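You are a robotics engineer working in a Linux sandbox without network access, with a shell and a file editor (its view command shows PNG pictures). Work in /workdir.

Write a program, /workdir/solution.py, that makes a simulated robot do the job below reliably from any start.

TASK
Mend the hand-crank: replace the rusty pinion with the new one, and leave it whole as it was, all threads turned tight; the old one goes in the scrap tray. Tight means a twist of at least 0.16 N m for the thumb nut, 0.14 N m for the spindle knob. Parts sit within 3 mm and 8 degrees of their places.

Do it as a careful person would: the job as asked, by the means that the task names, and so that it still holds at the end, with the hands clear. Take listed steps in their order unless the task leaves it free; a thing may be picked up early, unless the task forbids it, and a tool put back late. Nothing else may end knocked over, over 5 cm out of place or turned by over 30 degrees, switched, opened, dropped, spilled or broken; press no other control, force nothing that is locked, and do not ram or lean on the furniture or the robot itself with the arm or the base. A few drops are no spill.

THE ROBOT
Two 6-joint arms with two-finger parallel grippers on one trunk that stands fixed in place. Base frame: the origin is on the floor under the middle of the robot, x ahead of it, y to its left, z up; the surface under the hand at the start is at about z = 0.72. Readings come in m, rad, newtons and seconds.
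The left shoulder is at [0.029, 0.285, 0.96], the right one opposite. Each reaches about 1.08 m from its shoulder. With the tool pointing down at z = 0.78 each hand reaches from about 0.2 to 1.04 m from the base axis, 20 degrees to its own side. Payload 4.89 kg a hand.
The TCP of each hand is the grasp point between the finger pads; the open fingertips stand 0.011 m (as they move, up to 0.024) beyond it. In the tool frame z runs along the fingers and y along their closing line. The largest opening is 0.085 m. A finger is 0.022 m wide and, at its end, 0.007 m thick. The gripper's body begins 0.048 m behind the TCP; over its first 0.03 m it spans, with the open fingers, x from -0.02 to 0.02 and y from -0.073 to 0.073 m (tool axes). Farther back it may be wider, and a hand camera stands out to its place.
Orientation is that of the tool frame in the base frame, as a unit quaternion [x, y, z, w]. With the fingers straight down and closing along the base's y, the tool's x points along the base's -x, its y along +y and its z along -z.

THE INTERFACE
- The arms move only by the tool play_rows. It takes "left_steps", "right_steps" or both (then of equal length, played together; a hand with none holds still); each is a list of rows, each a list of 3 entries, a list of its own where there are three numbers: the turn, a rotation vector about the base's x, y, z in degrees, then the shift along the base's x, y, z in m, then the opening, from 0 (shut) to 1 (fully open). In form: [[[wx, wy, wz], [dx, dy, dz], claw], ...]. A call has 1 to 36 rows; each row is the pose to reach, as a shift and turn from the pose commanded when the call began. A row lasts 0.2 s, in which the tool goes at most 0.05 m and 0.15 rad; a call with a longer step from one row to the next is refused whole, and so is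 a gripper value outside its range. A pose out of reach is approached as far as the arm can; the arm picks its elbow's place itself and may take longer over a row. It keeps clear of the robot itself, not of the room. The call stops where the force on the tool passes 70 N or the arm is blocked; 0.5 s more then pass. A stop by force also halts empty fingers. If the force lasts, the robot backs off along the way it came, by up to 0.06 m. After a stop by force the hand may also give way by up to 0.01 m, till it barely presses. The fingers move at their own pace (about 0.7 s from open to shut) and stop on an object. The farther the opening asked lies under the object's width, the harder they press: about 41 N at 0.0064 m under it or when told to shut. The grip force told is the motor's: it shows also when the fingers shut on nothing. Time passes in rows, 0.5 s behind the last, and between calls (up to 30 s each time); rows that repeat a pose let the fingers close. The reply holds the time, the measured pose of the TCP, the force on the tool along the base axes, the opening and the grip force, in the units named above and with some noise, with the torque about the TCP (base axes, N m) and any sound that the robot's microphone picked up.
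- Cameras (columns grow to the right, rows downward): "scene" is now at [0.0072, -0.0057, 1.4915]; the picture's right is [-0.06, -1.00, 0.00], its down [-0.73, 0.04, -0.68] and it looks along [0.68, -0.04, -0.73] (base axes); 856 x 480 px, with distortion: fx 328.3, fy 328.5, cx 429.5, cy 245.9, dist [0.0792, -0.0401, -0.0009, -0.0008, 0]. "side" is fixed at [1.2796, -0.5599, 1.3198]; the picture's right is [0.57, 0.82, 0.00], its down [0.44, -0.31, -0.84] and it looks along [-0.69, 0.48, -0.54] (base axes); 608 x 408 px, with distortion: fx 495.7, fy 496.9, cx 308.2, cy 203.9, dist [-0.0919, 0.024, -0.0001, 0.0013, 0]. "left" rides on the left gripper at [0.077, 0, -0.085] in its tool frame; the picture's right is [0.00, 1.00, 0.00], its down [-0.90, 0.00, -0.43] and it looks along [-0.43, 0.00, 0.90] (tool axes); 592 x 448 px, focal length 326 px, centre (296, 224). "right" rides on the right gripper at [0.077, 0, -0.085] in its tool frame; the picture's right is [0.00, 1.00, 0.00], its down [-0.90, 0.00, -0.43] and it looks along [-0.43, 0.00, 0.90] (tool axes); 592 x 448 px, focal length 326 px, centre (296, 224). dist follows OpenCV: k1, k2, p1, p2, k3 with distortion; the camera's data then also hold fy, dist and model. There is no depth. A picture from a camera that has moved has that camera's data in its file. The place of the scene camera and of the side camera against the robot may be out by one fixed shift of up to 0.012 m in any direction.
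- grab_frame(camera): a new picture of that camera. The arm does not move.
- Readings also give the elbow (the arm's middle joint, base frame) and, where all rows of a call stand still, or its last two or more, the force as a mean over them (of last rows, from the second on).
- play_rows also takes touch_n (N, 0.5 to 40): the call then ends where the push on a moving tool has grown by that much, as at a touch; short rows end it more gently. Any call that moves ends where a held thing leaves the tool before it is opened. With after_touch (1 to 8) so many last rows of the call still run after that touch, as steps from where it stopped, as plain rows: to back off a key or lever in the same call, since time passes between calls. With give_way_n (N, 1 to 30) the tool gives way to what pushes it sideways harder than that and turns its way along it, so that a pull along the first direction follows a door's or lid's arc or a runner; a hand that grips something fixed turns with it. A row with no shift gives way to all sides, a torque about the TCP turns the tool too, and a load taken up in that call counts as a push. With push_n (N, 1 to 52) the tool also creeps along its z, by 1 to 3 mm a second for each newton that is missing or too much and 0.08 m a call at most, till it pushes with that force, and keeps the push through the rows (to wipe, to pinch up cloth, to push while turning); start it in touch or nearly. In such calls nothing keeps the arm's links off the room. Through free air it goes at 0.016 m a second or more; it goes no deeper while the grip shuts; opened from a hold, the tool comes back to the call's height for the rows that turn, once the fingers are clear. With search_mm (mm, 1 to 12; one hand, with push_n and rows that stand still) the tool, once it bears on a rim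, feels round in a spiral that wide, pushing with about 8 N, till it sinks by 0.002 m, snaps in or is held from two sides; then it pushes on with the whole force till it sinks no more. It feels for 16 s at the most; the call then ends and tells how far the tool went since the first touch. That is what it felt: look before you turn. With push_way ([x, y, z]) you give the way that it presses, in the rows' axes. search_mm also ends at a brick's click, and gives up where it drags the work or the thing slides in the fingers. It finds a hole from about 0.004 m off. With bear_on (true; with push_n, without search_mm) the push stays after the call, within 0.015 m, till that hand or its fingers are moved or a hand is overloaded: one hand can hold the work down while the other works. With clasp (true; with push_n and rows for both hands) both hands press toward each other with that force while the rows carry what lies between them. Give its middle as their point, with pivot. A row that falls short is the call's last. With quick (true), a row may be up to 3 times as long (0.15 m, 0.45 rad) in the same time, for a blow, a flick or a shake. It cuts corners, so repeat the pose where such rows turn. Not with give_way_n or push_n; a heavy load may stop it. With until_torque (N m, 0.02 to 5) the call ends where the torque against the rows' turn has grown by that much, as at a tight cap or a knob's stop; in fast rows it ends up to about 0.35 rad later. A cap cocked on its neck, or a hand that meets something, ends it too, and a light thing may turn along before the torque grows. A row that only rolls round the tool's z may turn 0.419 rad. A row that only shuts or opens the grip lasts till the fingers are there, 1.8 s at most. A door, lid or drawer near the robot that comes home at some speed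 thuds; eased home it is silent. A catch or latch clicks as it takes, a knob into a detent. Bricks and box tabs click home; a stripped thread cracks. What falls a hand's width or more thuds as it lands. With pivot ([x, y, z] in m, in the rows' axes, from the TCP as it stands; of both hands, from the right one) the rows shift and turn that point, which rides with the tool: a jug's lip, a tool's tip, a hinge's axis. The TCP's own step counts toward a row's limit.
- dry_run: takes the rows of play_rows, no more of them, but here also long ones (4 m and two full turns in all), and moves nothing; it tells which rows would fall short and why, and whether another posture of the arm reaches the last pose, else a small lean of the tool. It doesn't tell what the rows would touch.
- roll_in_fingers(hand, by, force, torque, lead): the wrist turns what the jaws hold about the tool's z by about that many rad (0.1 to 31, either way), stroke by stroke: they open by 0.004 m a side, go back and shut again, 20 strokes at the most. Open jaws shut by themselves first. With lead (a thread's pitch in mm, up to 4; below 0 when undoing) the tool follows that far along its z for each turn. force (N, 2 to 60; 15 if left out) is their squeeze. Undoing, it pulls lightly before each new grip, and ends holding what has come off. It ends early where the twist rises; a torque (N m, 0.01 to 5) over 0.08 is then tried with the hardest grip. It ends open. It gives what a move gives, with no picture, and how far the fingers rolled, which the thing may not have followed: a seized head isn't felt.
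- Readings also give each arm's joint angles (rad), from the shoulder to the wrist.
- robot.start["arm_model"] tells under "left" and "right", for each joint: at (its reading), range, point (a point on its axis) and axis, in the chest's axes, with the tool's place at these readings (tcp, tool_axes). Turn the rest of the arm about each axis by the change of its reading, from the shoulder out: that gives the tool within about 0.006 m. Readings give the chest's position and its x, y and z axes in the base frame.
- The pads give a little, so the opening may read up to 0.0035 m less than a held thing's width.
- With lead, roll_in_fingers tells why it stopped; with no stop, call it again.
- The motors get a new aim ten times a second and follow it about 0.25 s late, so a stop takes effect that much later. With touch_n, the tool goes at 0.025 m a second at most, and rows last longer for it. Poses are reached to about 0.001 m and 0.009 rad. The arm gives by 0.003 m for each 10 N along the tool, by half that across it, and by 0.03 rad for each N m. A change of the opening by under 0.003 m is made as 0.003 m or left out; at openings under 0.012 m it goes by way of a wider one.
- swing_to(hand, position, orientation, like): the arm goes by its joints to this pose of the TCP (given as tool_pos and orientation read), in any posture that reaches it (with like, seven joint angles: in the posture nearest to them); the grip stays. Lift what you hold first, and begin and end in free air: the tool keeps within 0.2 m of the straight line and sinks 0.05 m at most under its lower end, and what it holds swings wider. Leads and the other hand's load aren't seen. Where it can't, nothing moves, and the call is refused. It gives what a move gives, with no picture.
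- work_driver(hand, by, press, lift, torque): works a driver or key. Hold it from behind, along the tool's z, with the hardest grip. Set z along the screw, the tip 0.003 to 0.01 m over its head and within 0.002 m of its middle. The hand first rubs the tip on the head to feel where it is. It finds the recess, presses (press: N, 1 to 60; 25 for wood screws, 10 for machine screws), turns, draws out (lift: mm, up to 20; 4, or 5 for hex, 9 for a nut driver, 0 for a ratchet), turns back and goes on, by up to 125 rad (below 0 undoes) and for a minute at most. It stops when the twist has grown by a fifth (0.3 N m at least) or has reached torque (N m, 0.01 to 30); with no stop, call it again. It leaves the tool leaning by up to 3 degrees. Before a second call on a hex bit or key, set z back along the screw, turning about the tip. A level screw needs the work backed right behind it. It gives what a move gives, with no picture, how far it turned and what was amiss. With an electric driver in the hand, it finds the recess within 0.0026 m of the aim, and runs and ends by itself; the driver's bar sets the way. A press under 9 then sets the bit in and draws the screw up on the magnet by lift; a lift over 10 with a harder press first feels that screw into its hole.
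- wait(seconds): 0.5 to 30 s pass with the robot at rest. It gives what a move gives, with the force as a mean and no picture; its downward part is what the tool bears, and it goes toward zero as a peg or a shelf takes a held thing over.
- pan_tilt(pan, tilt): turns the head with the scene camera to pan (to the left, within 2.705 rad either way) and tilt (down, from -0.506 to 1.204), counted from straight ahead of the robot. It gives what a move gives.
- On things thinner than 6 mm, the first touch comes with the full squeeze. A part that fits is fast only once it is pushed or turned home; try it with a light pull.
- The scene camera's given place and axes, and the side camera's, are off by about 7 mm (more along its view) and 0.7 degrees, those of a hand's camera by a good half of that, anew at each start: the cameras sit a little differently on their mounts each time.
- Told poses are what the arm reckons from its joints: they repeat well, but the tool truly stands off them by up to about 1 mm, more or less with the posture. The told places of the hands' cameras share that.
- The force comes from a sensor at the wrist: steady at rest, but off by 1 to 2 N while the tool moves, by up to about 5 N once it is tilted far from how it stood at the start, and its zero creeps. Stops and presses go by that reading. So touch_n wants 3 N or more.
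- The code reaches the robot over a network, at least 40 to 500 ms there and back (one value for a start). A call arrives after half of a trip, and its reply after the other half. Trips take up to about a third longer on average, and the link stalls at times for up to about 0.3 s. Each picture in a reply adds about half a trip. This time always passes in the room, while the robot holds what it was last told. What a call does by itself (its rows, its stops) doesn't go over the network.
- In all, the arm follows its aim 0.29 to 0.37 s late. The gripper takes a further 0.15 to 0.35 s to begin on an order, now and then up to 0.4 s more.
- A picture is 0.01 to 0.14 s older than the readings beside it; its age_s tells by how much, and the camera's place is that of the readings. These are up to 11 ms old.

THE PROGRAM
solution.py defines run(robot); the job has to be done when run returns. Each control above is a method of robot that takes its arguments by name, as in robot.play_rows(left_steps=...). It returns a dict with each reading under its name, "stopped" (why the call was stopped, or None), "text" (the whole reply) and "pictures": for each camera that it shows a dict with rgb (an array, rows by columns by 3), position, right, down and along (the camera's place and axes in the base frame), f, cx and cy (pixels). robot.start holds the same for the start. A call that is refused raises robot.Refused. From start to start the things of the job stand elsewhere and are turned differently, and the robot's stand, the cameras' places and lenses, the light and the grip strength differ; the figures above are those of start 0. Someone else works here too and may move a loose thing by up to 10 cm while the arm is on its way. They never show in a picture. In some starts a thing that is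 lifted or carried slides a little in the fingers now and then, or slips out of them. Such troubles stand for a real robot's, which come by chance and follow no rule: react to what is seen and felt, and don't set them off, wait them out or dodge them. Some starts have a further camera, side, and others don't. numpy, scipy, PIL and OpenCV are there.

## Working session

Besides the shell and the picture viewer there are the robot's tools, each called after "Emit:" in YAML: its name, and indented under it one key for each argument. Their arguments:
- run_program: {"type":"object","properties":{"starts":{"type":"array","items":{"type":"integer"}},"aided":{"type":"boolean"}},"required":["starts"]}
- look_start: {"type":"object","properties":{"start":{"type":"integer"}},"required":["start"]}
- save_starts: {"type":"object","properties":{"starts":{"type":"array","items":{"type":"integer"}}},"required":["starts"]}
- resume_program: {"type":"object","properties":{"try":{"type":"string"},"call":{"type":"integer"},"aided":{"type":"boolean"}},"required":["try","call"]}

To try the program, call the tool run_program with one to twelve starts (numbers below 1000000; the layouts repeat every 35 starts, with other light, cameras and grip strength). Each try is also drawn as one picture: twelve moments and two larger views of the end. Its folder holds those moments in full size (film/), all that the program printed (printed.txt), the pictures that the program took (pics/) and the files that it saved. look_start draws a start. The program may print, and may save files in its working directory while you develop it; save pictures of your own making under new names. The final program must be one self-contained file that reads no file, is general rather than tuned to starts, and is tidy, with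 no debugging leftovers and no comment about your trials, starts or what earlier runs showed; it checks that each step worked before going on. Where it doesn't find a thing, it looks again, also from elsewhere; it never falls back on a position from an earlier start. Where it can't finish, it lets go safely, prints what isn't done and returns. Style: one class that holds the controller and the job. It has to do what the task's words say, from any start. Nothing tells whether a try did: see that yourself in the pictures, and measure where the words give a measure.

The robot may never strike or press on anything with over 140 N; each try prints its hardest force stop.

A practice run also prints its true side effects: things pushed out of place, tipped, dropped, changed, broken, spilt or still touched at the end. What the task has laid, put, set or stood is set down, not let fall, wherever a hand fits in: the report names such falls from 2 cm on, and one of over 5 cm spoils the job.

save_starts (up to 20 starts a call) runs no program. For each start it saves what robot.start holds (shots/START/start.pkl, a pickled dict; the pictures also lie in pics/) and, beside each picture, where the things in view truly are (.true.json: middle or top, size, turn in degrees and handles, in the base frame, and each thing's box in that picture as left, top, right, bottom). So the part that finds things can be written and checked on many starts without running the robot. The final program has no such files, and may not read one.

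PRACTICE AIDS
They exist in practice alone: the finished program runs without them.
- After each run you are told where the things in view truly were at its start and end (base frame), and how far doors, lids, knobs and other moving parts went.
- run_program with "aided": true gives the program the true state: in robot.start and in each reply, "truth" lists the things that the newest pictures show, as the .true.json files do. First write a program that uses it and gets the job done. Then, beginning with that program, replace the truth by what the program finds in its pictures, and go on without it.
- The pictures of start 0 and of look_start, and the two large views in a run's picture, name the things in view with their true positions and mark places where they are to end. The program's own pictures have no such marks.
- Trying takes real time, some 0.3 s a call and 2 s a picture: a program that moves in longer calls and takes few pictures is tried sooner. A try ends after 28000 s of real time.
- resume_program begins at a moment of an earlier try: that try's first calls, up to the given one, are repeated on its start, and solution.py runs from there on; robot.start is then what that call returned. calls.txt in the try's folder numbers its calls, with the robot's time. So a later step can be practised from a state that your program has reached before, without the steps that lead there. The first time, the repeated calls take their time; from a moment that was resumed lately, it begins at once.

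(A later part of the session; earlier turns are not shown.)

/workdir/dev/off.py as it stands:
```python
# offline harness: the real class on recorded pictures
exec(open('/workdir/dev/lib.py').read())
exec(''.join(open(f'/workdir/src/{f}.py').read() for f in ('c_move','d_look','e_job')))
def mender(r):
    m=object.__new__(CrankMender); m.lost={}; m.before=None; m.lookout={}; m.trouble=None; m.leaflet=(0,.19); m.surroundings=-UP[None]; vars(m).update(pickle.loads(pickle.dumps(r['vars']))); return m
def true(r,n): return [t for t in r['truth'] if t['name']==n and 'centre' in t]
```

```bash
cd /workdir && cat src/d_look.py
```

```text
    # ---- Looking ----

    def picture(self, camera=None):
        camera = camera or self.side
        self.call('wait', seconds=0.8)
        shot = self.robot.grab_frame(camera=camera)['pictures'][camera]
        screens = moved(self.hand, fingers(self.reading('finger_gap')))[1]
        return make_view(shot, self.mount.get(camera, np.eye(4)), screens)

    def look_round(self, point, ways, slant):
        """Pictures of a point from those of the (turn, lean, distance) ways that the arm can manage."""
        self.opening[self.side] = WIDE_OPEN
        heading, views = self.posture(shift(*point)).heading, []
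        for yaw, tip, distance in ways:
            options = [(abs(aside) / 30 + back * 20 + over / 10 + higher * 20,
                        shift(z=higher) @ shift(*point) @ turn(z=heading) @ shift(-back) @ turn(y=-over)
                        @ turn(z=yaw + aside) @ turn(y=-tip) @ shift(*apply(turn(y=-slant), distance * UP) - CAMERA))
                       for back, over in ((0, 0), (0.02, 0), (0.04, 0), (0.04, 6), (0.04, 12), (0.04, 20), (0.05, 30))
                       for aside in (-20, 0, 20) for higher in (0, 0.04)]
            try:
                hand = self.choose(options, WIDE_OPEN)
            except RuntimeError:
                continue
            self.travel(hand)
            views.append(self.picture())
        return views

    def find_board(self):
        """The felt board, as the head camera shows it."""
        for pan, tilt in ((0, 0.8), (0.4, 0.9), (-0.4, 0.9), (0, 1.1), (0, 0.5)):
            self.call('pan_tilt', pan=pan, tilt=tilt)
            view = self.picture('scene')
            ground = shift(0.8, 0, self.felt)
            cells = apply(ground, lattice(0.6, 0.01))
            pixels, shown = project(view, cells)
            green = greenness(sample(view.lab, pixels)[0]) * shown
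            middles = cells[green > 0.5 * np.percentile(green, 95)] - ground[:3, 3]
            near_green = KDTree(middles).query(cells - ground[:3, 3], 250)[0][:, -1] < 0.15
            if near_green.any():
                board, quality = locate([view], BOARD, [ground @ turn(z=yaw) for yaw in range(-135, 45, 3)],
                                        cells[near_green] - ground[:3, 3], 0.01, (9, 9, 9, 1, 1, 3))
                if quality > SURE:
                    self.board = shift(*board[:2, 3], self.felt) @ turn(z=yaw_of(board))
                    return self.map_surroundings(view, 0.15)
        raise RuntimeError('the felt board is nowhere to be seen')

    def overview(self, point):
        """A picture of the board's whole width at a point, from as nearly straight above as the arm reaches."""
        self.opening[self.side] = WIDE_OPEN
        below = self.board @ shift(np.clip(apply(inv(self.board), point)[0], -0.25, 0.25), -0.055)
        options = [(abs(tip) / 10, below @ turn(y=tip) @ shift(z=0.33) @ turn(z=90)) for tip in range(-44, 45, 2)]
        self.travel(self.choose(options, WIDE_OPEN))
        return self.picture()

    def spot(self, name, view):
        """Where on the board an overview has the tray or the crank's plate, and its match."""
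        offsets = lattice(BOARD_SIZE[0], 0.01)
        offsets = offsets[np.abs(offsets[:, 1]) < BOARD_SIZE[1]] @ self.board[:3, :3].T
        either_way = name == 'plate' and 'cover' in self.mounted
        shape, last = self.crank() if name == 'plate' else TRAY, self.at.get(name, self.board)
        poses = [shift(*self.board[:3, 3]) @ turn(z=yaw_of(last) + yaw) for yaw in range(-90, 90 + 180 * either_way, 10)]
        views = [behind(view, self.things('plate', 'tray', *self.mounted))]
        return max(locate(views, shape, poses, offsets, 0.01, FLAT),
                   locate(views, shape, [last], lattice(0.004, 0.004), 0.004, FLAT), key=lambda entry: entry[1])

    def find_large(self, name):
        """Find the tray or the crank's plate, looking from other places if need be; tell its overview."""
        for along in (0, 0.15, -0.15, 0.3, -0.3):
            point = self.lookout.get(name, self.board[:3, 3]) + along * self.board[:3, 0]
            view = self.overview(point)
            pose, quality = self.spot(name, view)
            if quality > SURE and norm(pose[:3, 3] - point) > 0.02:
                point = pose[:3, 3]
                view = self.overview(point)
                pose, quality = self.spot(name, view)
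            if quality > (SURE if name == 'plate' and 'cover' not in self.mounted else CERTAIN):
                self.at[name], self.lookout[name] = pose, point
                return view
        raise RuntimeError(f'the {name} is nowhere to be seen')

    def map_surroundings(self, view, doubt):
        """Note what the arm must stay off: the leaflet's slope behind the board and whatever lies beyond its ends."""
        poses = [self.board @ shift(*self.leaflet) @ turn(z=yaw) for yaw in range(-12, 13, 3)]
        leaflet = locate([view], LEAFLET, poses, lattice(doubt, 0.008), 0.008, FLAT, 0.6)[0]
        self.leaflet = (inv(self.board) @ leaflet)[:2, 3]
        sheet = np.mgrid[-0.23:0.24:0.02, 0:0.33:0.02, 0.015:0.016].reshape(3, -1).T
        ends = np.mgrid[BOARD_SIZE[0] + 0.03:0.6:0.02, -0.2:0.21:0.02, 0.09:0.1].reshape(3, -1).T
        self.surroundings = np.vstack([apply(leaflet @ LEAFLET_SHEET, sheet), apply(self.board, ends),
                                       apply(self.board @ turn(z=180), ends)])

    def calibrate(self):
        """Find how the hand's camera truly sits, from pictures of the crank taken all round it."""
        crank, plate = self.crank(), self.at['plate']
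        ways = ((150, 0, 0.23), (75, 0, 0.23), (40, 22, 0.23), (0, 0, 0.3), (-40, 22, 0.23), (-150, 0, 0.23),
                (-75, 0, 0.23))
        views = self.look_round(apply(plate, 0.023 * UP), ways, 15)
        sightings = [(view, *locate([view], crank, [plate], lattice(0.03, 0.003, (-0.01, 0, 0.01)), 0.003,
                                    (5, 5, 8, 1, 1, 3))) for view in views]
        sightings = [(view, inv(view.camera) @ pose) for view, pose, quality in sightings if quality > SURE]
        if len(sightings) < 5:
            raise RuntimeError(CRAMPED if len(views) < 5 else 'the crank is not where it was')
        points = crank[0][::40, 0]

        def changed(numbers):
            return shift(*numbers[:3] * MM) @ turn(*numbers[3:6]), plate @ shift(*numbers[6:9] * MM) @ turn(z=numbers[9])

        def misses(numbers):
            mount, pose = changed(numbers)
            return np.ravel([apply(inv(view.camera @ mount) @ pose, points) - apply(seen, points)
                             for view, seen in sightings]) / MM

        solution = least_squares(misses, np.zeros(10))
        if np.std(solution.fun) > 0.8:
            raise RuntimeError('the pictures of the crank disagree')
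        mount, plate = changed(solution.x)
        views = [view for view, _ in sightings]
        told = views[0].camera
        for view in views:
            view.camera = view.camera @ mount
        self.at['plate'] = fit(views, crank, plate, (5, 5, 3, 0, 0, 3), (3, 3, 2, 2, 2, 2), (5, 5, 5, 1, 1, 1))
        self.mount[self.side] = inv(told) @ views[0].camera
        self.board[2, 3] = self.at['plate'][2, 3]

    def past_load(self, view):
        return behind(view, moved(self.pose_of(self.held), SHAPES[self.held])) if self.held else view

    def follow_crank(self, view):
        """Make sure of the plate's place from a close picture."""
        views = [self.past_load(view)]
        pose, quality = locate(views, self.crank(), [self.at['plate']], lattice(0.006, 0.002), 0.002, FLAT, 0.015)
        if quality < SURE:
            raise RuntimeError('the crank is not where it was')
        self.at['plate'] = pose
        self.at['plate'] = fit(views, self.on_crank('plate'), pose, (1, 1, 0, 0, 0, 1), (2, 2, 2))

    def follow_mounted(self, views, name, play, turns=(0,), heights=(0.0,)):
        """Measure how a part sits on the crank; tell its match."""
        poses = [self.pose_of(name) @ turn(z=yaw) for yaw in turns]
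        pose, quality = locate(views, self.on_crank(name), poses, lattice(0, 1, heights), 0.001, play)
        if quality > SURE:
            self.mounted[name] = inv(self.at['plate']) @ pose
        return quality

    def follow_loose(self, name):
        """Make sure of a loose part's place from a close picture."""
        piece, view = PARTS[name], self.picture()
        turns = (-10, 0, 10) if piece.keyed else (0,)
        pose, quality = locate([view], piece.shape, [self.at[name] @ turn(z=yaw) for yaw in turns],
                               lattice(0.0045, 0.0015), 0.0015, (3, 3, 0, 0, 0, 5 * piece.keyed))
        if quality < SURE * piece.contrast:
            self.lose(name, 'is not where it was')
        self.at[name] = pose

    def has_colour(self, views, name, pose):
        """Whether what is seen at a pose has the colour of the part: its hue, or the knob's black."""
        piece = PARTS[name]
        points = apply(pose, (piece.points + piece.middle) / 2)
        colours = np.vstack([sample(view.lab, project(view, points)[0])[0] for view in views])
        if name == 'knob':
            lab = np.vstack([view.lab[::4, ::4] for view in views])
            felt = lab[greenness(lab) >= min(np.percentile(greenness(lab), 90), 0.15)]
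            return np.median(colours[:, 0]) + 16 < 0.65 * (np.median(felt[:, 0]) + 16)
        light, red, yellow = colours.mean(0)
        return not piece.hue or (np.hypot(red, yellow) > 0.15 * (light + 16)
                                 and piece.hue[0] < np.degrees(np.arctan2(yellow, red)) < piece.hue[1])

    def off_board(self, points):
        """How far outside the board's outline points are; below zero within it."""
        return (np.abs(apply(inv(self.board), points)[..., :2]) - BOARD_SIZE).max(-1)

    def likelihood(self, name, pose):
        """1 for a pose in which a part bears on the felt, the table or a known thing; less if it floats or is sunk."""
        points = apply(pose, PARTS[name].points)
        heights = points[:, 2] - self.felt + BOARD_HEIGHT * (self.off_board(points) > -0.002)
        gap = min(heights.min(), clearance(points, self.things()[1]))
        return np.interp(gap / MM, (-5, -3, -1.5, 2.5, 3.5), (0.3, 0.7, 1, 1, 0.7))

    def changes(self, view):
        """Where an overview differs from the one taken before the current step."""
        if self.before is None or not np.allclose(view.camera, self.before.camera, atol=0.015):
            return np.zeros(view.lab.shape[:2], bool)
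        places = cast_all(view, self.felt + 0.03)
        pixels = project(self.before, places.reshape(-1, 3))[0].reshape(*places.shape[:2], 2)
        was, now = (cv2.GaussianBlur(lab, (0, 0), 2) for lab in (sample(self.before.lab, pixels), view.lab))
        return norm(now - was, axis=2) > 7

    def strange(self, view):
        """Where a picture shows neither felt nor table."""
        light = view.lab[..., :1] + 16
        tone, off = np.dstack([np.log(light) / 0.5, view.lab[..., 1:] / light / 0.14]), self.off_board(cast_all(view, self.felt))
        felt, table = (norm(tone - np.median(tone[where], 0), axis=2) < 1 for where in (off < 0, abs(off - 0.025) < 0.02))
        return ~felt & ~(table & (off > -0.01))

    def clues(self, view, depth):
        """Lines of sight to what has changed, or lies about unexplained: on each, where a part's middle may be."""
        eye, solids, lines = view.camera[:3, 3], self.things()[1], []
        for mask, anywhere in ((self.changes(view), True), (self.strange(view), False)):
            for pixel in blobs(mask)[:, None]:
                ray = np.vstack([cast(view, pixel, self.felt + height) for height in np.arange(-0.002, 0.13, 0.003)])
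                lowest = hidden(ray, eye, solids, 0 if anywhere else 0.004).sum()
                line = ray[lowest:lowest + round(depth / 0.003)]
                if len(line) and (anywhere or not lowest) and project(view, line)[1][0]:
                    in_the_open = norm((self.surroundings - line[0])[:, :2], axis=1).min() > 0.015
                    if self.off_board(line[0]) < ((0.3 if anywhere else 0.11) if in_the_open else 0.05 * anywhere):
                        lines.append(line)
        return lines

    def inspect(self, name, line):
        """Look closely round a line of places for a part, however it lies; tell its pose and match."""
        piece = PARTS[name]
        small = piece.sides == 8
        reach, step, distance = (0.012, 0.002, 0.16) if small else (0.045, 0.005, 0.21)
        views = self.look_round(line.mean(0), [(yaw, 0, distance) for yaw in (100, 0, -100)], 26)
        views = [behind(view, self.things()) for view in views]
        places = (line[::1 if small else 2, None] + lattice(reach, step)).reshape(-1, 3)
        best = None, 0
        for turns in ways_to_lie(piece) if len(views) > 1 else ():
            pose, quality = discover(views, piece.shape, piece.middle, turns, places, step, 1 if small else PETALS)
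            if piece.shape is NUT and match(views, COLLAR, pose @ NUT_OVER, 0.3) > 0.28:
                pose = pose @ NUT_OVER
            quality *= self.likelihood(name, pose) / piece.contrast
            if quality > best[1] + 0.03 and self.has_colour(views, name, pose):
                best = pose, quality
            if best[1] > 0.6 and not small:
                break
        return best

    def find(self, name, view):
        """Find a lost part, beginning with an overview: wherever there is a clue, on its pin, or where it last was."""
        piece, last = PARTS[name], self.lost[name]
        on_pin = apply(self.at['plate'] @ piece.seat, piece.middle + lattice(0, 1, np.arange(0, 1.7 * piece.entry, 0.0025)))
        depth = 0.018 if piece.sides == 8 else 0.066
        plumb = lattice(0, 1, np.arange(0, 0.2, 0.003)) + (*last[:2], self.felt)
        below = plumb[~hidden(plumb, last + UP, self.things()[1], 0)][:round(depth / 0.003)]
        best, visited = (None, SURE), [-UP]
        for along in (0, -0.2, 0.2):
            view = self.overview(last + along * self.board[:3, 0]) if along else view
            lines = sorted(self.clues(view, depth), key=lambda line: norm((line[0] - last)[:2])
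                           + (not self.has_colour([view], name, shift(*line[:6].mean(0) - piece.middle))))
            for line in lines[:5] + [on_pin, below]:
                if best[1] < CERTAIN and norm(visited - line[0], axis=1).min() > 0.008:
                    visited.append(line[0])
                    best = max(best, self.inspect(name, line), key=lambda entry: entry[1])
            if best[0] is not None:
                return self.note(name, best[0])
        raise RuntimeError(f'the {name} is nowhere to be seen')

    def in_tray(self, view):
        """Whether something of a pinion's size covers the tray's red floor."""
        floor = np.mgrid[-0.048:0.049:0.002, -0.036:0.037:0.002, 0.016:0.017]
        pixels, shown = project(view, apply(self.at['tray'], floor.reshape(3, -1).T))
        red = sample(view.lab, pixels)[0, :, 1]
        rusty = shown & (red > 0) & (red < 0.65 * np.median(red[shown]))
        return ndimage.uniform_filter(rusty.reshape(floor.shape[1:3]) * 1.0, 9, mode='constant').max() > 0.65

    def free_spot(self, name, view):
        """A pose for a part on free felt near the crank, with room kept for the larger parts."""
        cell = 0.005
        grid = np.mgrid[-BOARD_SIZE[0]:BOARD_SIZE[0]:cell, -BOARD_SIZE[1]:BOARD_SIZE[1]:cell, 0:1][..., 0]
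        cells = apply(self.board, grid.reshape(3, -1).T)
        pixels, shown = project(view, cells)
        green = sample(ndimage.minimum_filter(cv2.GaussianBlur(greenness(view.lab), (0, 0), 1), 3), pixels)[0]
        free = shown & (green > 0.45 * np.percentile(green[shown], 70))
        if name in self.at and abs(self.at[name][2, 3] - self.felt) < 0.003:
            free |= hidden(cells, view.camera[:3, 3], moved(self.at[name], SHAPES[name])[1], 0.007)
        free &= ~hidden(cells, view.camera[:3, 3], self.things(name)[1], 0)
        spots = cells.reshape(*grid.shape[1:], 3)[::2, ::2].reshape(-1, 3)
        waiting = [other for other in ('cover', 'crank arm') if other in self.mounted and 'new pinion' not in self.mounted]
        for other in waiting + [name]:
            piece = PARTS[other]
            gap = open_round(piece.width)
            room = ndimage.distance_transform_edt(np.pad(free.reshape(grid.shape[1:]), 1))[1:-1, 1:-1] * cell
            tips = apply(piece.grip, [(0, gap / 2 + 0.008, 0), (0, -gap / 2 - 0.008, 0)])
            outline = np.vstack([piece.shape[0][::12, 0], tips])
            options = []
            for yaw in yaw_of(self.board) + np.arange(0, 360, 30):
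                places = apply(inv(self.board), spots[:, None] + apply(turn(z=yaw), outline))
                margin = ndimage.map_coordinates(room, ((places[..., :2] + BOARD_SIZE) / cell).T, order=1).min(0)
                cost = 3 * norm(spots - self.at['plate'][:3, 3], axis=1) + 3 * np.maximum(1 - margin / 0.032, 0)
                options += [(cost[i], shift(*spots[i]) @ turn(z=yaw) @ piece.grip) for i in np.flatnonzero(margin > 0.009)]
            spot = self.choose(options, gap, other) @ inv(piece.grip)
            if other == name:
                return spot
            taken = KDTree(apply(spot, outline)[:, :2])
            free = free & (taken.query(cells[:, :2])[0] > 0.01)
```

```bash
cd /workdir && sed -n 1,270p src/e_job.py
```

```text
    # ---- Handling parts ----

    def proper_grasps(self, name):
        """The hand's poses on a part as it now lies, each with a cost."""
        piece, pose = PARTS[name], self.pose_of(name)
        return [(1, pose @ piece.grip @ turn(z=180)),
                *((0, pose @ turn(z=360 * i / piece.sides) @ piece.grip) for i in range(piece.sides))]

    def grip_on(self, name):
        """The best of the proper ways to hold a part, in the part's frame."""
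        return inv(self.pose_of(name)) @ self.choose(self.proper_grasps(name), open_round(PARTS[name].width), name)

    def pinches_on(self, name):
        """All ways to take hold of a fallen part: (cost, (hand pose, width, opening))."""
        piece, pose = PARTS[name], self.at[name]
        ground = apply(pose, piece.points)[:, 2].min()
        for (cost, hand), higher in product(self.proper_grasps(name), (0, 0.002)):
            if tilt_of(hand) < 51:
                yield cost + 250 * higher - 0.5, (hand @ shift(z=higher), piece.width, open_round(piece.width))
        level = level_frame(pose[:3, 2])
        for rank, (middle, width, axis) in enumerate(piece.pinches):
            middle, width = apply(pose, np.array(middle) * MM), width * MM
            ways = [(level @ turn(y=spin))[:3, 0] for spin in range(0, 180, 15)] if axis is None else [pose[:3, axis]]
            frames = [shift(*middle) @ level_frame(way) for way in ways if abs(way[2]) < 0.6]
            for frame, tip, aside, depth in product(frames, range(-50, 51, 10), (-9, -5, 0, 5, 9), (8, 3)):
                hand = frame @ turn(y=tip) @ shift(aside * MM, 0, tip_length(width) - depth * MM)
                lift = max(ground + 0.0015 - apply(hand, fingertips(open_round(width)))[:, 2].min(), 0)
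                if lift < 0.007:
                    cost = (tilt_of(inv(hand) @ pose) / 25 + min(rank, 1) + 2 * (axis == 2) + abs(frame[2, 1])
                            + abs(aside + tip / 10) / 8 + (abs(aside) > 5) + (8 - depth) / 6)
                    for way_round, play in product((0, 180), (12, 6)):
                        yield cost + (12 - play) / 8, (shift(z=lift) @ hand @ turn(z=way_round), width, width + play * MM)

    def rakes_on(self, name):
        """Ways to set the shut fingertips on a small part and draw it along the hand's x, told as pinches are."""
        points = apply(self.at[name], PARTS[name].points)
        top = points[points[:, 2] > points[:, 2].max() - MM].mean(0)
        for yaw, x, y in product(range(0, 360, 15), (0, 5, 8), (-4, 0, 4)) if PARTS[name].sides == 8 else ():
            yield 9 + (x + abs(y)) / 12, (shift(*top) @ turn(z=yaw) @ shift(x * MM, y * MM, tip_length(0) + MM), 0, 0)

    def best_pinch(self, name):
        """The way to get at a fallen part that leaves room for the fingers, and for the part to come away."""
        obstacles, (edges, solids) = self.obstacles(name), self.things(name)
        own = apply(self.at[name], PARTS[name].points)
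        near = np.vstack([edges[norm(edges[:, 0] - own.mean(0), axis=1) < 0.15, 0], -UP])

        def surcharge(option):
            hand, _, gap = option
            jaws = moved(hand, fingers(gap))[1]
            if (clearance(own, jaws) < 0 or clearance(near, jaws) < 0.0008
                    or clearance(apply(hand, fingertips(gap)), solids) < 0):
                return np.inf
            if gap:
                way_out = 0.02 * hand[:3, 2] + np.arange(0, 0.07, 0.006)[:, None] * UP
            else:
                way_out = 0.003 * UP + np.linspace(0.005, RAKE, 4)[:, None] * hand[:3, 0]
            catches = clearance((own[::5, None] + way_out).reshape(-1, 3), solids) < 0
            return 2 * catches + sum(self.strain(hand @ shift(x), gap, obstacles) for x in {0, 0 if gap else RAKE})

        return cheapest([*self.pinches_on(name), *self.rakes_on(name)], surcharge)

    def reach_for(self, grasp, gap, aside=np.zeros(3)):
        """Bring the open fingers down round a part, or down aside of it and then round it."""
        self.set_gap(gap)
        beside = shift(*aside) @ grasp
        self.glide(beside @ shift(z=0.03), 0.01)
        if self.feel(beside, 0.003) > 0.003:
            self.failed.append(grasp)
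            raise RuntimeError('something is in the way of the fingers')
        self.settle(beside)
        if aside.any():
            self.glide(grasp, 0.0006, touch_n=5)

    def hold(self, name, pose, width):
        """Shut the fingers on a part that is at a pose."""
        self.set_gap(0)
        if abs(self.reading('finger_gap') - width) > 0.0045:
            self.failed.append(self.hand)
            self.lose(name, 'is not between the fingers')
        self.forget(name)
        self.held, self.in_hand, self.held_width = name, inv(self.hand) @ pose, self.reading('finger_gap')

    def release(self):
        """Open the fingers and draw them back along the tool."""
        aside = np.zeros(3)
        if self.held:
            aside = self.pose_of(self.held)[:3, :3] @ PARTS[self.held].aside
            self.note(self.held, self.pose_of(self.held))
        self.set_gap(open_round(self.reading('finger_gap')))
        if aside.any():
            self.glide(shift(*aside) @ self.hand, 0.002)
        self.glide(self.hand @ shift(z=HOVER), 0.008)
        self.set_gap(WIDE_OPEN)

    def roll(self, name, way, torque):
        """Turn a threaded part by some strokes, on (way 1) or off (way -1); tell why that stopped."""
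        stopped = self.call('roll_in_fingers', hand=self.side, by=25 * way, lead=PARTS[name].pitch * way, force=22,
                            torque=torque)
        self.opening[self.side] = self.reading('finger_gap')
        if 'nothing' in stopped or 'left the tool' in stopped:
            self.lose(name, 'is no longer between the fingers')
        return stopped

    def unscrew(self, name):
        """Undo a threaded part and keep hold of it."""
        piece = PARTS[name]
        top = apply(self.at['plate'] @ piece.seat @ piece.grip, piece.entry * UP)
        for _ in range(6):
            nearly_off = self.hand[2, 3] > top[2] - 0.002
            if 'come off' in self.roll(name, -1, BREAK_LOOSE):
                return self.hold(name, self.hand @ inv(piece.grip) @ shift(z=-0.0015), piece.width)
            self.glide(shift(*top[:2], min(self.hand[2, 3], top[2])) @ turn(z=yaw_of(self.hand)))
            if nearly_off:
                return self.hold(name, self.hand @ inv(piece.grip), piece.width)
        self.lose(name, 'has not come off its thread')

    def tighten(self, name):
        """Run a threaded part down until the twist has risen to what is tight."""
        piece = PARTS[name]
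        home = self.at['plate'] @ piece.seat @ piece.grip
        for _ in range(6):
            before = self.hand[2, 3]
            if 'torque' in self.roll(name, 1, TIGHT):
                return
            height = max(before - 2.6 * piece.pitch * MM, home[2, 3])
            self.glide(shift(*home[:2, 3], height) @ turn(z=yaw_of(self.hand)))
        self.lose(name, 'has not come tight')

    def reach_on_crank(self, name):
        """Look once more from close by and bring the fingers round a part on its pin."""
        piece, grip = PARTS[name], self.grip_on(name)
        self.travel(shift(z=HOVER + piece.entry) @ self.pose_of(name) @ grip)
        view = self.picture()
        self.follow_crank(view)
        if name == 'crank arm':
            self.follow_mounted([view], name, (0.5, 0.5, 1, 6, 2, 5), range(-30, 31, 5))
        pose = self.pose_of(name)
        self.reach_for(pose @ grip, open_round(piece.width), pose[:3, :3] @ piece.aside)

    def take_from_crank(self, name):
        """Undo a part if it is threaded, and lift it off its pin."""
        piece = PARTS[name]
        self.reach_on_crank(name)
        pose, seat = self.pose_of(name), self.at['plate'] @ piece.seat
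        if piece.pitch:
            self.unscrew(name)
        else:
            self.hold(name, pose, piece.width)
            self.glide(shift(*seat[:2, 3], pose[2, 3] + 0.002) @ turn(z=yaw_of(pose)) @ inv(self.in_hand), 0.002)
        self.draw_out(shift(z=max(seat[2, 3] + piece.entry - self.pose_of(name)[2, 3], 0) + 0.005) @ self.hand)

    def draw_out(self, *goals):
        """Bring the held part through some hand poses, and back if it catches on something."""
        start = self.hand
        for goal in goals:
            if self.glide(goal, 0.004, touch_n=10) and self.glide(goal, 0.002, touch_n=10):
                self.glide(start, 0.004, touch_n=10)
                self.failed.append(start)
                self.lose(self.held, 'does not come away')

    def pick_up(self, name):
        """Take a loose part by its proper grip and lift it; bring it to free felt first if need be."""
        piece = PARTS[name]
        try:
            grip = self.grip_on(name) if self.stands_on_felt(name) else None
        except RuntimeError:
            grip = None
        if grip is None:
            self.retrieve(name)
            grip = self.grip_on(name)
        self.travel(self.at[name] @ grip @ shift(z=HOVER))
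        self.follow_loose(name)
        pose = self.at[name]
        self.reach_for(pose @ grip, open_round(piece.width), pose[:3, :3] @ piece.aside)
        self.hold(name, pose, piece.width)
        self.measure_hold(self.picture())
        self.rise(0.02)

    def retrieve(self, name):
        """Bring a part that has fallen, or lies too far off, to the free spot; a leaning hand turns it upright."""
        pose = self.at[name]
        grasp, width, gap = self.best_pinch(name)
        self.travel(grasp @ shift(z=HOVER))
        try:
            self.reach_for(grasp, gap, pose[:3, :3] @ PARTS[name].aside)
        except RuntimeError:
            self.lose(name, 'cannot be got at')
        if not gap:
            self.glide(self.hand, rest=8, push_n=5)
            self.glide(self.hand @ shift(RAKE), 0.001, push_n=5)
            self.failed.append(grasp)
            self.lose(name, 'had to be raked out first')
        self.hold(name, pose, width)
        out = self.hand @ shift(z=0.02)
        self.draw_out(out, self.within_reach(shift(z=0.04) @ out))
        self.lay_aside()
        if not self.stands_on_felt(name):
            self.lose(name, 'may not be standing yet')

    def measure_hold(self, view):
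        """See how the part sits between the fingers."""
        piece, frame = PARTS[self.held], self.hand @ shift(*self.in_hand[:3, 3])
        in_frame = inv(frame) @ self.pose_of(self.held)
        turns = (-10, 0, 10) if piece.shape is PINION else (0,)
        pose, quality = locate([view], moved(in_frame, piece.shape), [frame @ turn(z=yaw) for yaw in turns],
                               lattice(0.004, 0.001) @ frame[:3, :3].T, 0.001, (2, 2, 0, 0, 0, 8 * piece.keyed))
        if quality > SURE:
            self.in_hand = inv(self.hand) @ pose @ in_frame

    def resting(self, hand, height):
        """A hand pose raised or lowered until the load, or a fingertip, is at a height."""
        return shift(z=height - apply(hand, self.load())[:, 2].min()) @ hand

    def set_down(self, hand):
        """Carry the held part to a hand pose, lower it until it stands and let go."""
        self.travel(shift(z=0.018) @ hand)
        if self.feel(hand, beyond=0.008) > 0.014:
            self.failed.append(hand)
        self.release()

    def lay_aside(self):
        """Set the held part down on the free spot, upright or as nearly so as the hand can bring it."""
        name, piece, spot = self.held, PARTS[self.held], self.refuge
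        spin = yaw_of(piece.grip @ self.in_hand) * (piece.sides == 8)
        options = [(-3, spot @ turn(z=spin) @ inv(self.in_hand))]
        for yaw, towards, tip in product(range(0, 360, 15), range(-60, 91, 30), range(-50, 51, 5)):
            pose = turn(z=yaw) @ lean(towards, tip) @ self.in_hand
            hand = shift(*(apply(spot, piece.middle) - apply(pose, piece.middle))) @ pose @ inv(self.in_hand)
            askew = abs(wrap(yaw_of(pose) - yaw_of(spot), 180)) * (piece.sides == 1)
            fall = max(apply(pose, piece.middle)[2] - apply(pose, piece.points)[:, 2].min() - piece.middle[2] - 0.008, 0)
            options.append((tilt_of(pose) / 12 + abs(towards) / 120 + askew / 20 + fall / MM, hand))
        options = [(cost, self.resting(hand, self.felt)) for cost, hand in options
                   if tilt_of(hand) < 51 and abs(hand[2, 1]) < 0.68]
        self.set_down(self.choose(options, open_round(self.held_width)))
        if tilt_of(self.at[name]) < 5:
            self.at[name] = shift(*self.at[name][:2, 3], self.felt) @ turn(z=yaw_of(self.at[name]))

    def insert(self, name):
        """Put the held part over its pin and lower it home, or onto the start of its thread."""
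        piece, gear = PARTS[name], yaw_of(self.mounted['gear'])
        seat = piece.seat @ turn(z={'new pinion': -3 * gear, 'crank arm': gear}.get(name, 0))
        turns = range(0, 360, 30) if piece.sides == 8 else (0,)
        options = [(0, self.at['plate'] @ seat @ turn(z=yaw) @ inv(self.in_hand)) for yaw in turns]
        hand = self.choose(options, open_round(piece.width))
        seat = inv(self.at['plate']) @ hand @ self.in_hand
        self.travel(shift(z=piece.entry + 0.03) @ hand)
        view, in_hand, plate = self.picture(), self.in_hand, self.at['plate']
        self.measure_hold(view)
        if self.droop() or norm((self.in_hand - in_hand)[:3, 3]) > 0.0015:
            raise RuntimeError(f'the {name} has slid in the fingers')
        self.follow_crank(view)
        if name == 'cover':
            # It hides too much of the crank for this picture to better the earlier one.
            if norm((self.at['plate'] - plate)[:3, 3]) > 0.003:
                raise RuntimeError('the crank is not where it was')
            self.at['plate'] = plate
        self.work_home(self.at['plate'] @ seat)

    def work_home(self, seat):
        """Lower the held part along its pin; where it bears on something too soon, try a little to each side."""
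        name, piece = self.held, PARTS[self.held]
        over = shift(z=piece.snug + 0.004) @ seat @ inv(self.in_hand)
        if self.feel(over, 0.003) > 0.003:
            raise RuntimeError(f'something is in the way of the {name}')
        if piece.pitch:
            self.settle(over)
            self.feel(shift(z=-0.004) @ over, 0.0006, 0.003)
            return self.note(name, self.pose_of(name))
        for x, y, yaw in FEELING_ROUND:
```

```bash
cd /workdir && sed -n 271,520p src/e_job.py
```

```text
            home = seat @ shift(x * MM, y * MM) @ turn(z=yaw * piece.slack) @ inv(self.in_hand)
            self.settle(shift(z=self.hand[2, 3] - home[2, 3]) @ home)
            if self.feel(home, beyond=0.002) < piece.guided:
                return
            self.rise(0.003)
            if self.droop():
                break
        raise RuntimeError(f'the {name} does not go home')

    def is_home(self, name):
        """Whether a part is down on its seat: a threaded one is felt for with shut fingers, any other looked at."""
        piece, view = PARTS[name], self.picture()
        self.mounted[name] = shift(*piece.seat[:3, 3]) @ turn(z=yaw_of(self.mounted[name]))
        self.follow_crank(view)
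        if piece.pitch:
            top = apply(self.pose_of(name), (2 * piece.middle[2] + tip_length(0)) * UP)
            self.set_gap(0)
            proud = self.feel(shift(*top) @ turn(z=yaw_of(self.hand)), beyond=0.004)
            self.rise()
            self.set_gap(WIDE_OPEN)
            return abs(proud) < 0.003
        if name == 'crank arm':
            self.mounted[name] = self.mounted[name] @ ARM_SAG
        quality = self.follow_mounted([view], name, (0.5, 0.5, 3, 3, 2, 3), heights=np.arange(0, 0.012, 0.001))
        return quality > SURE and self.mounted[name][2, 3] < piece.seat[2, 3] + 0.0033

    # ---- The job ----

    def prepare(self):
        """Find the crank, the tray and the new pinion."""
        for self.side in OUTWARD:
            self.park()
        self.find_board()
        self.at = {'plate': self.board.copy()}
        self.mounted = {name: PARTS[name].seat for name in (*OVER_THE_PINION, 'rusty pinion')}
        self.mounted['gear'] = shift(SPINDLE * MM, 0, 0.016)
        self.map_surroundings(self.find_large('plate'), 0.05)
        self.use_arm(self.better_arm())
        view = self.find_large('plate')
        self.board = fit([view], BOARD, self.board, (15, 15, 0, 0, 0, 3), (12, 8, 5, 3, 2))
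        self.map_surroundings(view, 0.03)
        self.find_large('tray')
        self.lost['new pinion'] = self.at['plate'][:3, 3]
        self.find('new pinion', view)
        self.bring_in_reach()

    def leeway(self, plate, side=None, names=PARTS):
        """The least reach or room that an arm has to spare at the crank's parts."""
        arms = [self.posture(plate @ PARTS[name].seat @ PARTS[name].grip, side) for name in names]
        room = KDTree(self.surroundings).query([arm.links for arm in arms])[0].min() - LINK_RADIUS
        return min(room + 0.01, *(arm.spare for arm in arms))

    def reaches_seat(self, name, side):
        return self.leeway(self.at['plate'], side, [name]) > 0.012

    def better_arm(self):
        return max(OUTWARD, key=lambda side: (min(self.leeway(self.at['plate'], side), 0.025), side == self.side))

    def use_arm(self, side):
        """Go on with one arm, its camera trued up and the other arm out of the way."""
        if side != self.side:
            self.park()
            self.side = side
        if side not in self.mount:
            self.find_large('plate')
            self.calibrate()

    def bring_in_reach(self):
        self.use_arm(self.better_arm())
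        if self.leeway(self.at['plate']) < 0.015:
            self.draw_near()

    def draw_near(self):
        """Slide the crank by its knob or spindle until the arm reaches all of its parts with ease."""
        plate = self.at['plate']
        outline = apply(plate, PLATE[0][::4, 0])
        others = KDTree(self.things('plate', *self.mounted)[0][len(BOARD[0]):, 0, :2])
        overhang = max(self.off_board(outline).max(), 0)
        ways = (way for way in sorted(lattice(0.14, 0.004), key=norm)
                if self.off_board(outline + way).max() <= overhang
                and others.query((outline + way)[:, :2])[0].min() > 0.008
                and self.leeway(shift(*way) @ plate) > 0.022)
        way = next(ways, None)
        if way is None:
            raise RuntimeError('there is no room to bring the crank within reach')
        knob = PARTS['knob']
        grip = inv(plate) @ self.choose([(0, plate @ knob.seat @ turn(z=yaw) @ knob.grip) for yaw in range(0, 360, 45)],
                                        open_round(knob.width), 'knob')
        self.travel(shift(z=HOVER) @ plate @ grip)
        self.follow_crank(self.picture())
        self.reach_for(self.at['plate'] @ grip, open_round(knob.width))
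        self.set_gap(0)
        for move in (0.002 * UP, way, -0.002 * UP):
            self.glide(shift(*move) @ self.hand, 0.002, rest=1)
        self.release()

    def survey(self, name):
        """Look the board over before a step: have the crank in reach, the part found and a free spot for it."""
        self.use_arm(self.other_side if self.trouble == CRAMPED else self.side)
        if name in self.lost:
            view = self.overview(self.lookout['plate'])
            plate, quality = self.spot('plate', view)
            if quality > SURE:
                self.at['plate'] = plate
            self.find(name, view)
        view = self.find_large('plate')
        at_crank = name in self.mounted or (name != 'rusty pinion' and self.stands_on_felt(name))
        if at_crank and not self.reaches_seat(name, self.side):
            self.bring_in_reach()
            view = self.find_large('plate')
        self.before, self.trouble = view, None
        self.refuge = self.free_spot(name, view)

    def stands_on_felt(self, name):
        pose = self.pose_of(name)
        return tilt_of(pose) < 5 and abs(pose[2, 3] - self.felt) < 0.003

    def take_off(self, name):
        """Take a part off the crank, or from wherever else it lies amiss, and lay it on the felt."""
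        self.survey(name)
        if self.stands_on_felt(name):
            return
        if name in self.mounted:
            self.take_from_crank(name)
            self.lay_aside()
        else:
            self.retrieve(name)
        self.follow_loose(name)

    def over_tray(self, name, in_hand):
        """The hand pose that stands a part in the tray, leaning as little as the reach allows."""
        piece, tray = PARTS[name], self.at['tray']
        load = np.vstack([fingertips(piece.width), apply(in_hand, piece.points)])
        heading, options = self.posture(tray).heading, []
        for tip in range(0, 56, 5):
            for aside, roll in product(range(-60, 61, 15) if tip else (0,), (0, 90, -90)):
                hand = turn(z=heading + aside) @ turn(y=-tip) @ turn(z=roll)
                hand = shift(*-apply(hand @ in_hand, piece.middle)[:2], -apply(hand, load)[:, 2].min()) @ hand
                cost = tip / 25 + abs(aside) / 200 + (tip > 20 and not roll)
                options += [(cost + np.hypot(x, y) * 20, shift(*apply(tray, (x, y, 0.004))) @ hand)
                            for x in np.linspace(-0.03, 0.03, 5) for y in (-0.017, 0, 0.017)]
        return self.choose(options, open_round(piece.width), name)

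    def scrap(self, name):
        """Stand a part in the scrap tray, unless it is seen to be there."""
        if self.in_tray(self.find_large('tray')) and name not in self.mounted:
            return self.forget(name)
        self.survey(name)
        if (np.abs(apply(inv(self.at['tray']) @ self.pose_of(name), PARTS[name].middle)) < TRAY_ROOM).all():
            return self.forget(name)
        try:
            self.over_tray(name, inv(PARTS[name].grip))
        except RuntimeError:
            # The other arm has to do it, by way of the felt if the crank is too far for that one.
            if not self.reaches_seat(name, self.other_side):
                self.take_off(name)
            raise
        if name in self.mounted:
            self.take_from_crank(name)
        else:
            self.pick_up(name)
        for _ in range(3):
            self.travel(shift(z=HOVER) @ self.over_tray(name, self.in_hand))
            tray = self.at['tray']
            poses = [tray @ turn(z=yaw) for yaw in range(-90, 90, 6)]
            pose, quality = locate([self.past_load(self.picture())], TRAY, poses, lattice(0.11, 0.004), 0.004, FLAT)
            if quality < SURE:
                raise RuntimeError('the tray is not where it was')
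            self.at['tray'] = pose
            if norm((pose - tray)[:3, 3]) < 0.01:
                break
        self.set_down(self.over_tray(name, self.in_hand))
        if not self.in_tray(self.find_large('tray')):
            self.lose(name, 'is not in the tray')
        self.forget(name)

    def put_on(self, name):
        """Put a part on its seat, tighten it if it is threaded, and see that it is home."""
        piece = PARTS[name]
        self.survey(name)
        if name not in self.mounted:
            if not self.stands_on_felt(name):
                self.take_off(name)
                self.survey(name)
            if 'cover' not in self.mounted:
                view, = self.look_round(self.pose_of('gear')[:3, 3], [(0, 0, 0.2)], 15)
                self.follow_crank(view)
                self.follow_mounted([view], 'gear', (0.3, 0.3, 0, 0, 0, 3), (-3, 0, 3))
            self.pick_up(name)
            self.insert(name)
        elif piece.pitch:
            self.reach_on_crank(name)
        else:
            self.travel(self.pose_of(name) @ self.grip_on(name) @ shift(z=HOVER))
        if piece.pitch:
            self.tighten(name)
        self.release()
        if not self.is_home(name):
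            self.take_off(name)
            raise RuntimeError(f'the {name} was not down on its seat')

    def let_go(self):
        """Lay down what is held, and get the hand clear."""
        for _ in range(3):
            try:
                if self.held:
                    self.rise(0.01)
                    self.lay_aside()
                elif self.hand[2, 3] < self.felt + 0.13:
                    self.release()
                return
            except (RuntimeError, self.robot.Refused):
                continue

    def attempt(self, step, *arguments):
        """Do a step, beginning it again after a mishap; tell whether it could be done."""
        self.trouble = None
        for _ in range(TRIES):
            try:
                step(*arguments)
                return True
            except (RuntimeError, self.robot.Refused) as mishap:
                self.trouble = str(mishap)
                self.let_go()
        return False

    def mend(self):
        steps = {'find the crank, the tray and the new pinion': (self.prepare,),
                 **{f'take off the {name}': (self.take_off, name) for name in OVER_THE_PINION},
                 'scrap the rusty pinion': (self.scrap, 'rusty pinion'),
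                 **{f'put on the {name}': (self.put_on, name) for name in ('new pinion', *OVER_THE_PINION[::-1])}}
        for number, step in enumerate(steps.values()):
            if not self.attempt(*step):
                print(f'Stopped because {self.trouble}. Not done: {", ".join(list(steps)[number:])}.')
                break
        self.attempt(self.park)


def run(robot):
    CrankMender(robot).mend()
```

```bash
cd /workdir && cat dev/spy.py; cat sl.sh; cat dev/showset.py; grep -il leant data/r26/*/*.txt runs/026*/*.txt 2>/dev/null; ls data/r26/54 | head; df -h /workdir | tail -1
```

```text
# ======== development logging ========
import json, pickle, sys, time, traceback
_w0 = time.time()
_log = open('log.txt', 'w')
def log(*a): _log.write(' '.join(str(x) for x in a) + '\n'); _log.flush()
def ps(p): return '(%.1f %.1f %.1f y%.1f t%.1f)' % (*(p[:3, 3] * 1000), yaw_of(p), tilt_of(p))
_NAMES = {id(v): k for k, v in dict(BOARD=BOARD, LEAFLET=LEAFLET, TRAY=TRAY, PINION=PINION, COVER=COVER, ARM=ARM, KNOB=KNOB, NUT=NUT).items()}
_locate = locate
def locate(views, shape, poses, offsets, step, play, *a):
    t = time.process_time(); r = _locate(views, shape, poses, offsets, step, play, *a); f = sys._getframe(1)
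    log('    locate', f.f_code.co_name, _NAMES.get(id(shape), f.f_locals.get('name', '')), ps(r[0]), 'q=%.2f' % r[1], 'd', ps(inv(poses[len(poses) // 2]) @ r[0]) if len(offsets) < 200 else '', '%.1fs' % (time.process_time() - t))
    return r
_discover = discover
def discover(views, shape, *a):
    t = time.process_time(); r = _discover(views, shape, *a)
    log('    locate inspect', _NAMES.get(id(shape)), ps(r[0]), 'q=%.2f' % r[1], '%.1fs' % (time.process_time() - t))
    return r
TRUE = {'knob': ('spindle knob', (0, 0, .0075)), 'crank arm': ('crank arm', (0, .0295, .022)), 'rear nut': ('thumb nut', (0, 0, .006)), 'front nut': ('thumb nut', (0, 0, .006)), 'cover': ('gear cover', (.013, 0, .0145)),
        'rusty pinion': ('rusty pinion', (0, 0, .0115)), 'new pinion': ('new pinion', (0, 0, .0115)), 'plate': ('crank back plate', (0, 0, .042)), 'gear': ('large gear', (0, 0, .029)), 'tray': ('scrap tray', (0, 0, .011))}
class Spy(CrankMender):
    shots = []; notes = []
    def call(s, control, **k):
        try:
            return super().call(control, **k)
        finally:
            r = s.state
            if control != 'wait' or r['stopped'] or 'heard' in r['text']:
                f = sys._getframe(1); names = []
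                while f and f.f_code.co_name not in ('attempt', 'mend', 'run'):
                    if f.f_code.co_name not in ('play', 'glide', 'call'): names.append(f.f_code.co_name)
                    f = f.f_back
                extra = [l[:150] for l in r['text'].split('\n') if not l.startswith(('left', 'right', 'clock', 'chest', 'head'))]
                log('  t%.0f w%.0f %s %s F%s g%.1f/%.0f' % (r['clock'], time.time() - _w0, '<'.join(names[:2]), ps(s.hand), s.reading('contact_force'), s.reading('finger_gap') * 1000, s.reading('grasp_force')), ' / '.join(e for e in extra if 'played' not in e or r['stopped']))
    def picture(s, camera=None):
        grab = s.robot.grab_frame; got = {}
        class R:
            def __getattr__(_, n): return getattr(robot0, n)
            def grab_frame(_, **k): got.update(grab(**k)); return got
        robot0, s.robot = s.robot, R()
        try: v = super().picture(camera)
        finally: s.robot = robot0
        tr = got.get('truth') or []; out = []
        for n in [*s.at, *s.mounted] + ([s.held] if s.held else []):
            c = [t for t in tr if t['name'] == TRUE[n][0] and 'centre' in t]
            if not c: continue
            p = s.pose_of(n); m = apply(p, TRUE[n][1]); t = min(c, key=lambda t: norm(np.array(t['centre']) - m)); d = (np.array(t['centre']) - m) * 1000
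            dy = wrap(t['yaw'] - yaw_of(p), 30 if 'pinion' in n else 180 if n == 'tray' else 360) * (n not in PARTS or PARTS[n].keyed)
            if np.abs(d).max() > (4 if n == 'tray' else 1.6) or abs(dy) > 2 or abs(t['tilt'] - tilt_of(p)) > 2 or n == s.held: out.append('%s%s dy%.0f tilt%d' % (n, np.round(d, 1), dy, t['tilt']))
        for n in s.lost:
            out += ['LOST %s %s tilt%d' % (n, t['centre'], t['tilt']) for t in tr if t['name'] == TRUE[n][0] and 'centre' in t]
        log('   PIC', len(s.shots), sys._getframe(1).f_code.co_name, '; '.join(out) if s.side in s.mount else '')
        s.shots.append(dict(by=sys._getframe(1).f_code.co_name, cam=v.camera.copy(), truth=tr, hand=s.hand, gap=s.reading('finger_gap'), vars=pickle.dumps({k: x for k, x in vars(s).items() if k not in ('robot', 'state', 'before')})))
        return v
    def attempt(s, step, *a):
        log('STEP', step.__name__, *[x for x in a if isinstance(x, str)])
        def wrapped(*a):
            try: return step(*a)
            except Exception as e:
                log('TROUBLE', e); s.notes.append('t%.0f %s' % (s.state['clock'], str(e)[4:44])); raise
        return super().attempt(wrapped, *a)
def run(robot):
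    m = Spy(robot); t = time.process_time(); w = time.time()
    try: m.mend()
    except Exception: log(traceback.format_exc()); print('CRASH', traceback.format_exc()[-200:])
    finally:
        pickle.dump(m.shots, open('shots.pkl', 'wb')); print('cpu %.0f wall %s+%.0f' % (time.process_time() - t, time.strftime('%H:%M:%S', time.gmtime(_w0)), time.time() - _w0), m.notes)
#!/bin/bash
# sl.sh dir from to : part of a log, shortened
sed -n "/$2/,/$3/p" data/$1/log.txt | sed -E 's/ w[0-9]+ / /; s/stopped in row ([0-9]+) \((left|right) hand\): the force on the tool changed.*/TOUCH \1/; s/; the commanded.*//; s/ [0-9.]+s$//; s/^ +//; s/  +/ /g' | cut -c1-${4:-170}
exec(open('/workdir/dev/off.py').read())
def crop(v,c,r,size,items=()):
    px=project(v,np.array([c]))[0][0]; R=r*v.focal/norm(c-v.camera[:3,3]); k=size/2/R
    w=SimpleNamespace(**vars(v)); w.rgb=(255*(v.rgb/255.)**.75).astype(np.uint8)
    return cv2.getRectSubPix(draw(w,items,k) if items else cv2.resize(w.rgb[:,:,::-1],None,fx=k,fy=k,interpolation=cv2.INTER_CUBIC),(size,size),tuple((px+.5)*k-.5))
if __name__=='__main__' and len(sys.argv)>2:
    P,N=pickle.load(open(sys.argv[1],'rb')); ims=[]
    for k in map(int,sys.argv[2:]):
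        s=P[k]
        for r in s['recs']:
            im=crop(viewof(r),s['c'],.075 if PARTS[s['name']].sides==1 else .026,170); cv2.putText(im,str(k),(3,14),0,.5,(0,255,255)); ims.append(im)
    sheet(ims,6)
calls.txt
log.txt
pics
shots.pkl
/dev/vda        252G   16G   67G  19% /
```

```bash
cd /workdir && cat dev/x_corner.py; cat dev/pv.py; cat dev/t_clue.py; grep -n -i "DROP\|mishap\|nowhere" data/r26/54/log.txt | cut -c1-200 | head -50
```

```text
# practice scaffold: drops small parts at the cover's edge again and again, to exercise the recovery
def _drop(s, name, rng):
    s.survey(name)
    s.take_from_crank(name) if name in s.mounted else s.pick_up(name)
    outline = hull(circle(43.5, SPINDLE), circle(19, PIN)); e = rim(outline, 0)[0]
    if rng.uniform() < 0.5: p = np.array([rng.choice([-1, 1]) * rng.uniform(.057, .066), rng.choice([-1, 1]) * rng.uniform(.012, .022), 0])
    else: q = e[rng.integers(len(e))]; p = q[0] + np.cross(q[1], UP) * rng.uniform(.002, .009)
    g = shift(*apply(s.at['plate'], p)) @ turn(z=yaw_of(s.hand))
    g = s.resting(g, s.felt + (0.105 if 'crank arm' in s.mounted else 0.062))
    if np.isinf(s.strain(g, .03, s.obstacles())): g = s.resting(s.within_reach(g, .02), s.felt + .1)
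    s.travel(g)
    s.opening[s.side] = s.reading('finger_gap') + 0.005; s.play([(np.zeros(3), np.zeros(3))]); s.call('wait', seconds=1)
    try: s.lose(name, 'dropped')
    except RuntimeError: pass
    s.rise(0.03); s.let_go()
def _mend(s):
    global TRIES
    rng = np.random.default_rng(int(s.robot.start['pictures']['right']['rgb'][::7, ::7].sum()))
    if not s.attempt(s.prepare): return
    TRIES = 7
    def cycle(n):
        k = len(s.notes)
        if not s.attempt(_drop, s, n, rng): s.notes[k:] = ['no drop ' + n]; return False
        k = len(s.notes); ok = s.attempt(s.take_off, n)
        s.notes[k:] = ['%s %s %s' % (n.split()[-1], 'ok' if ok else 'FAIL', ''.join(next((c for w, c in (('raked', 'R'), ('standing', 's'), ('got at', 'g'), ('between', 'b'), ('slipped', 'S'), ('room', 'C'), ('nowhere', 'N'), ('come away', 'a')) if w in x), '?') for x in s.notes[k:]))]
        return ok
    good = {'knob': cycle('knob')}
    if not s.attempt(s.take_off, 'crank arm'): return
    for n in ('rear nut', 'rear nut', 'knob', 'rear nut', 'new pinion', 'rear nut', 'rear nut', 'knob', 'rear nut', 'rear nut', 'rear nut'):
        if s.state['clock'] > 2300: break
        if good.get(n, True): good[n] = cycle(n)
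    s.park()
Spy.mend = _mend
# pv.py dir ids... : recorded pictures with what the program then believed
import sys; A=sys.argv[1:]
exec(open('/workdir/dev/off.py').read())
ims=[]
for a in A:
    if '/' in a: R=loadrun('data/'+a); d=a; continue
    r=R[int(a)]; m=mender(r); type(m).hand=r['hand']; v=viewof(r)
    im=draw(m.past_load(v),[(m.things(),np.eye(4))],text=d+' '+a); ims.append(im if len(A)<6 else cv2.resize(im,None,fx=.66,fy=.66,interpolation=cv2.INTER_AREA))
sheet(ims,2 if len(A)<6 else 3)
import sys; A=sys.argv[1:]
exec(open('/workdir/dev/off.py').read())
ims=[]
for a in A:
    if '/' in a: R=loadrun('data/'+a); d=a; continue
    k,j=map(int,(a+':'+a).split(':')[:2]); m=mender(R[j]); v=viewof(R[k])
    L=m.clues(v,.018); im=v.rgb[:,:,::-1].copy(); st=m.strange(v)
    cs,_=cv2.findContours(st.astype(np.uint8),cv2.RETR_LIST,cv2.CHAIN_APPROX_NONE); cv2.drawContours(im,cs,-1,(0,0,255),1)
    for n,l in enumerate(L): c=tuple(project(v,l[:1])[0][0].astype(int)); cv2.circle(im,c,14,(255,255,0),1); cv2.putText(im,str(n),(c[0]+14,c[1]),0,.6,(255,255,0),2)
    ims.append(im)
sheet(ims,2)
69:STEP _drop knob
89:  t331 w813 travel<_drop (828.4 83.6 867.4 y131.7 t0.6) F[0.0, 0.6, 1.1] g28.1/41 
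90:  t333 w816 travel<_drop (847.1 124.6 866.5 y131.6 t0.2) F[-0.2, 0.4, 1.1] g28.1/41 
91:  t334 w818 travel<_drop (847.1 124.6 858.8 y131.7 t0.3) F[0.1, -0.1, 0.3] g28.1/41 
92:  t336 w822 _drop<wrapped (847.1 124.5 859.0 y131.6 t0.2) F[0.5, 0.3, 0.7] g32.8/0 
93:  t339 w825 rise<_drop (847.4 124.4 889.0 y131.7 t0.2) F[0.0, 0.5, 0.6] g32.8/0 
304:STEP _drop rear nut
323:  t912 w1856 travel<_drop (835.5 140.9 850.2 y142.1 t0.4) F[0.7, 0.5, 0.6] g24.1/40 
324:  t914 w1859 travel<_drop (779.0 87.1 851.7 y142.1 t0.2) F[0.3, 0.5, 0.8] g24.1/41 
325:  t916 w1861 travel<_drop (778.9 86.4 816.5 y142.1 t0.2) F[0.0, 0.3, 0.4] g24.1/41 
326:  t917 w1863 _drop<wrapped (778.8 86.4 816.6 y142.1 t0.2) F[0.1, 0.4, 0.7] g28.8/0 
327:  t921 w1866 rise<_drop (778.9 86.5 846.7 y142.1 t0.2) F[0.4, 1.1, 0.7] g28.8/0 
425:TROUBLE the rear nut is nowhere to be seen
522:TROUBLE the rear nut is nowhere to be seen
619:TROUBLE the rear nut is nowhere to be seen
716:TROUBLE the rear nut is nowhere to be seen
813:TROUBLE the rear nut is nowhere to be seen
910:TROUBLE the rear nut is nowhere to be seen
996:TROUBLE the rear nut is nowhere to be seen
997:STEP _drop knob
1092:  t2263 w3462 travel<_drop (722.7 94.5 850.5 y-59.9 t1.2) F[0.3, 0.3, -0.4] g27.7/41 
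1093:  t2265 w3465 travel<_drop (799.7 123.8 849.1 y-59.9 t0.1) F[-0.2, 0.5, -0.2] g27.7/40 
1094:  t2267 w3467 travel<_drop (799.6 123.7 816.1 y-59.9 t0.1) F[0.0, 0.3, 0.7] g27.7/40 
1095:  t2268 w3471 _drop<wrapped (799.6 123.6 816.2 y-59.9 t0.1) F[0.2, 0.4, 0.8] g32.4/0 
1096:  t2272 w3474 rise<_drop (799.7 123.5 846.1 y-59.9 t0.1) F[0.1, 0.1, 0.0] g32.4/0 
```

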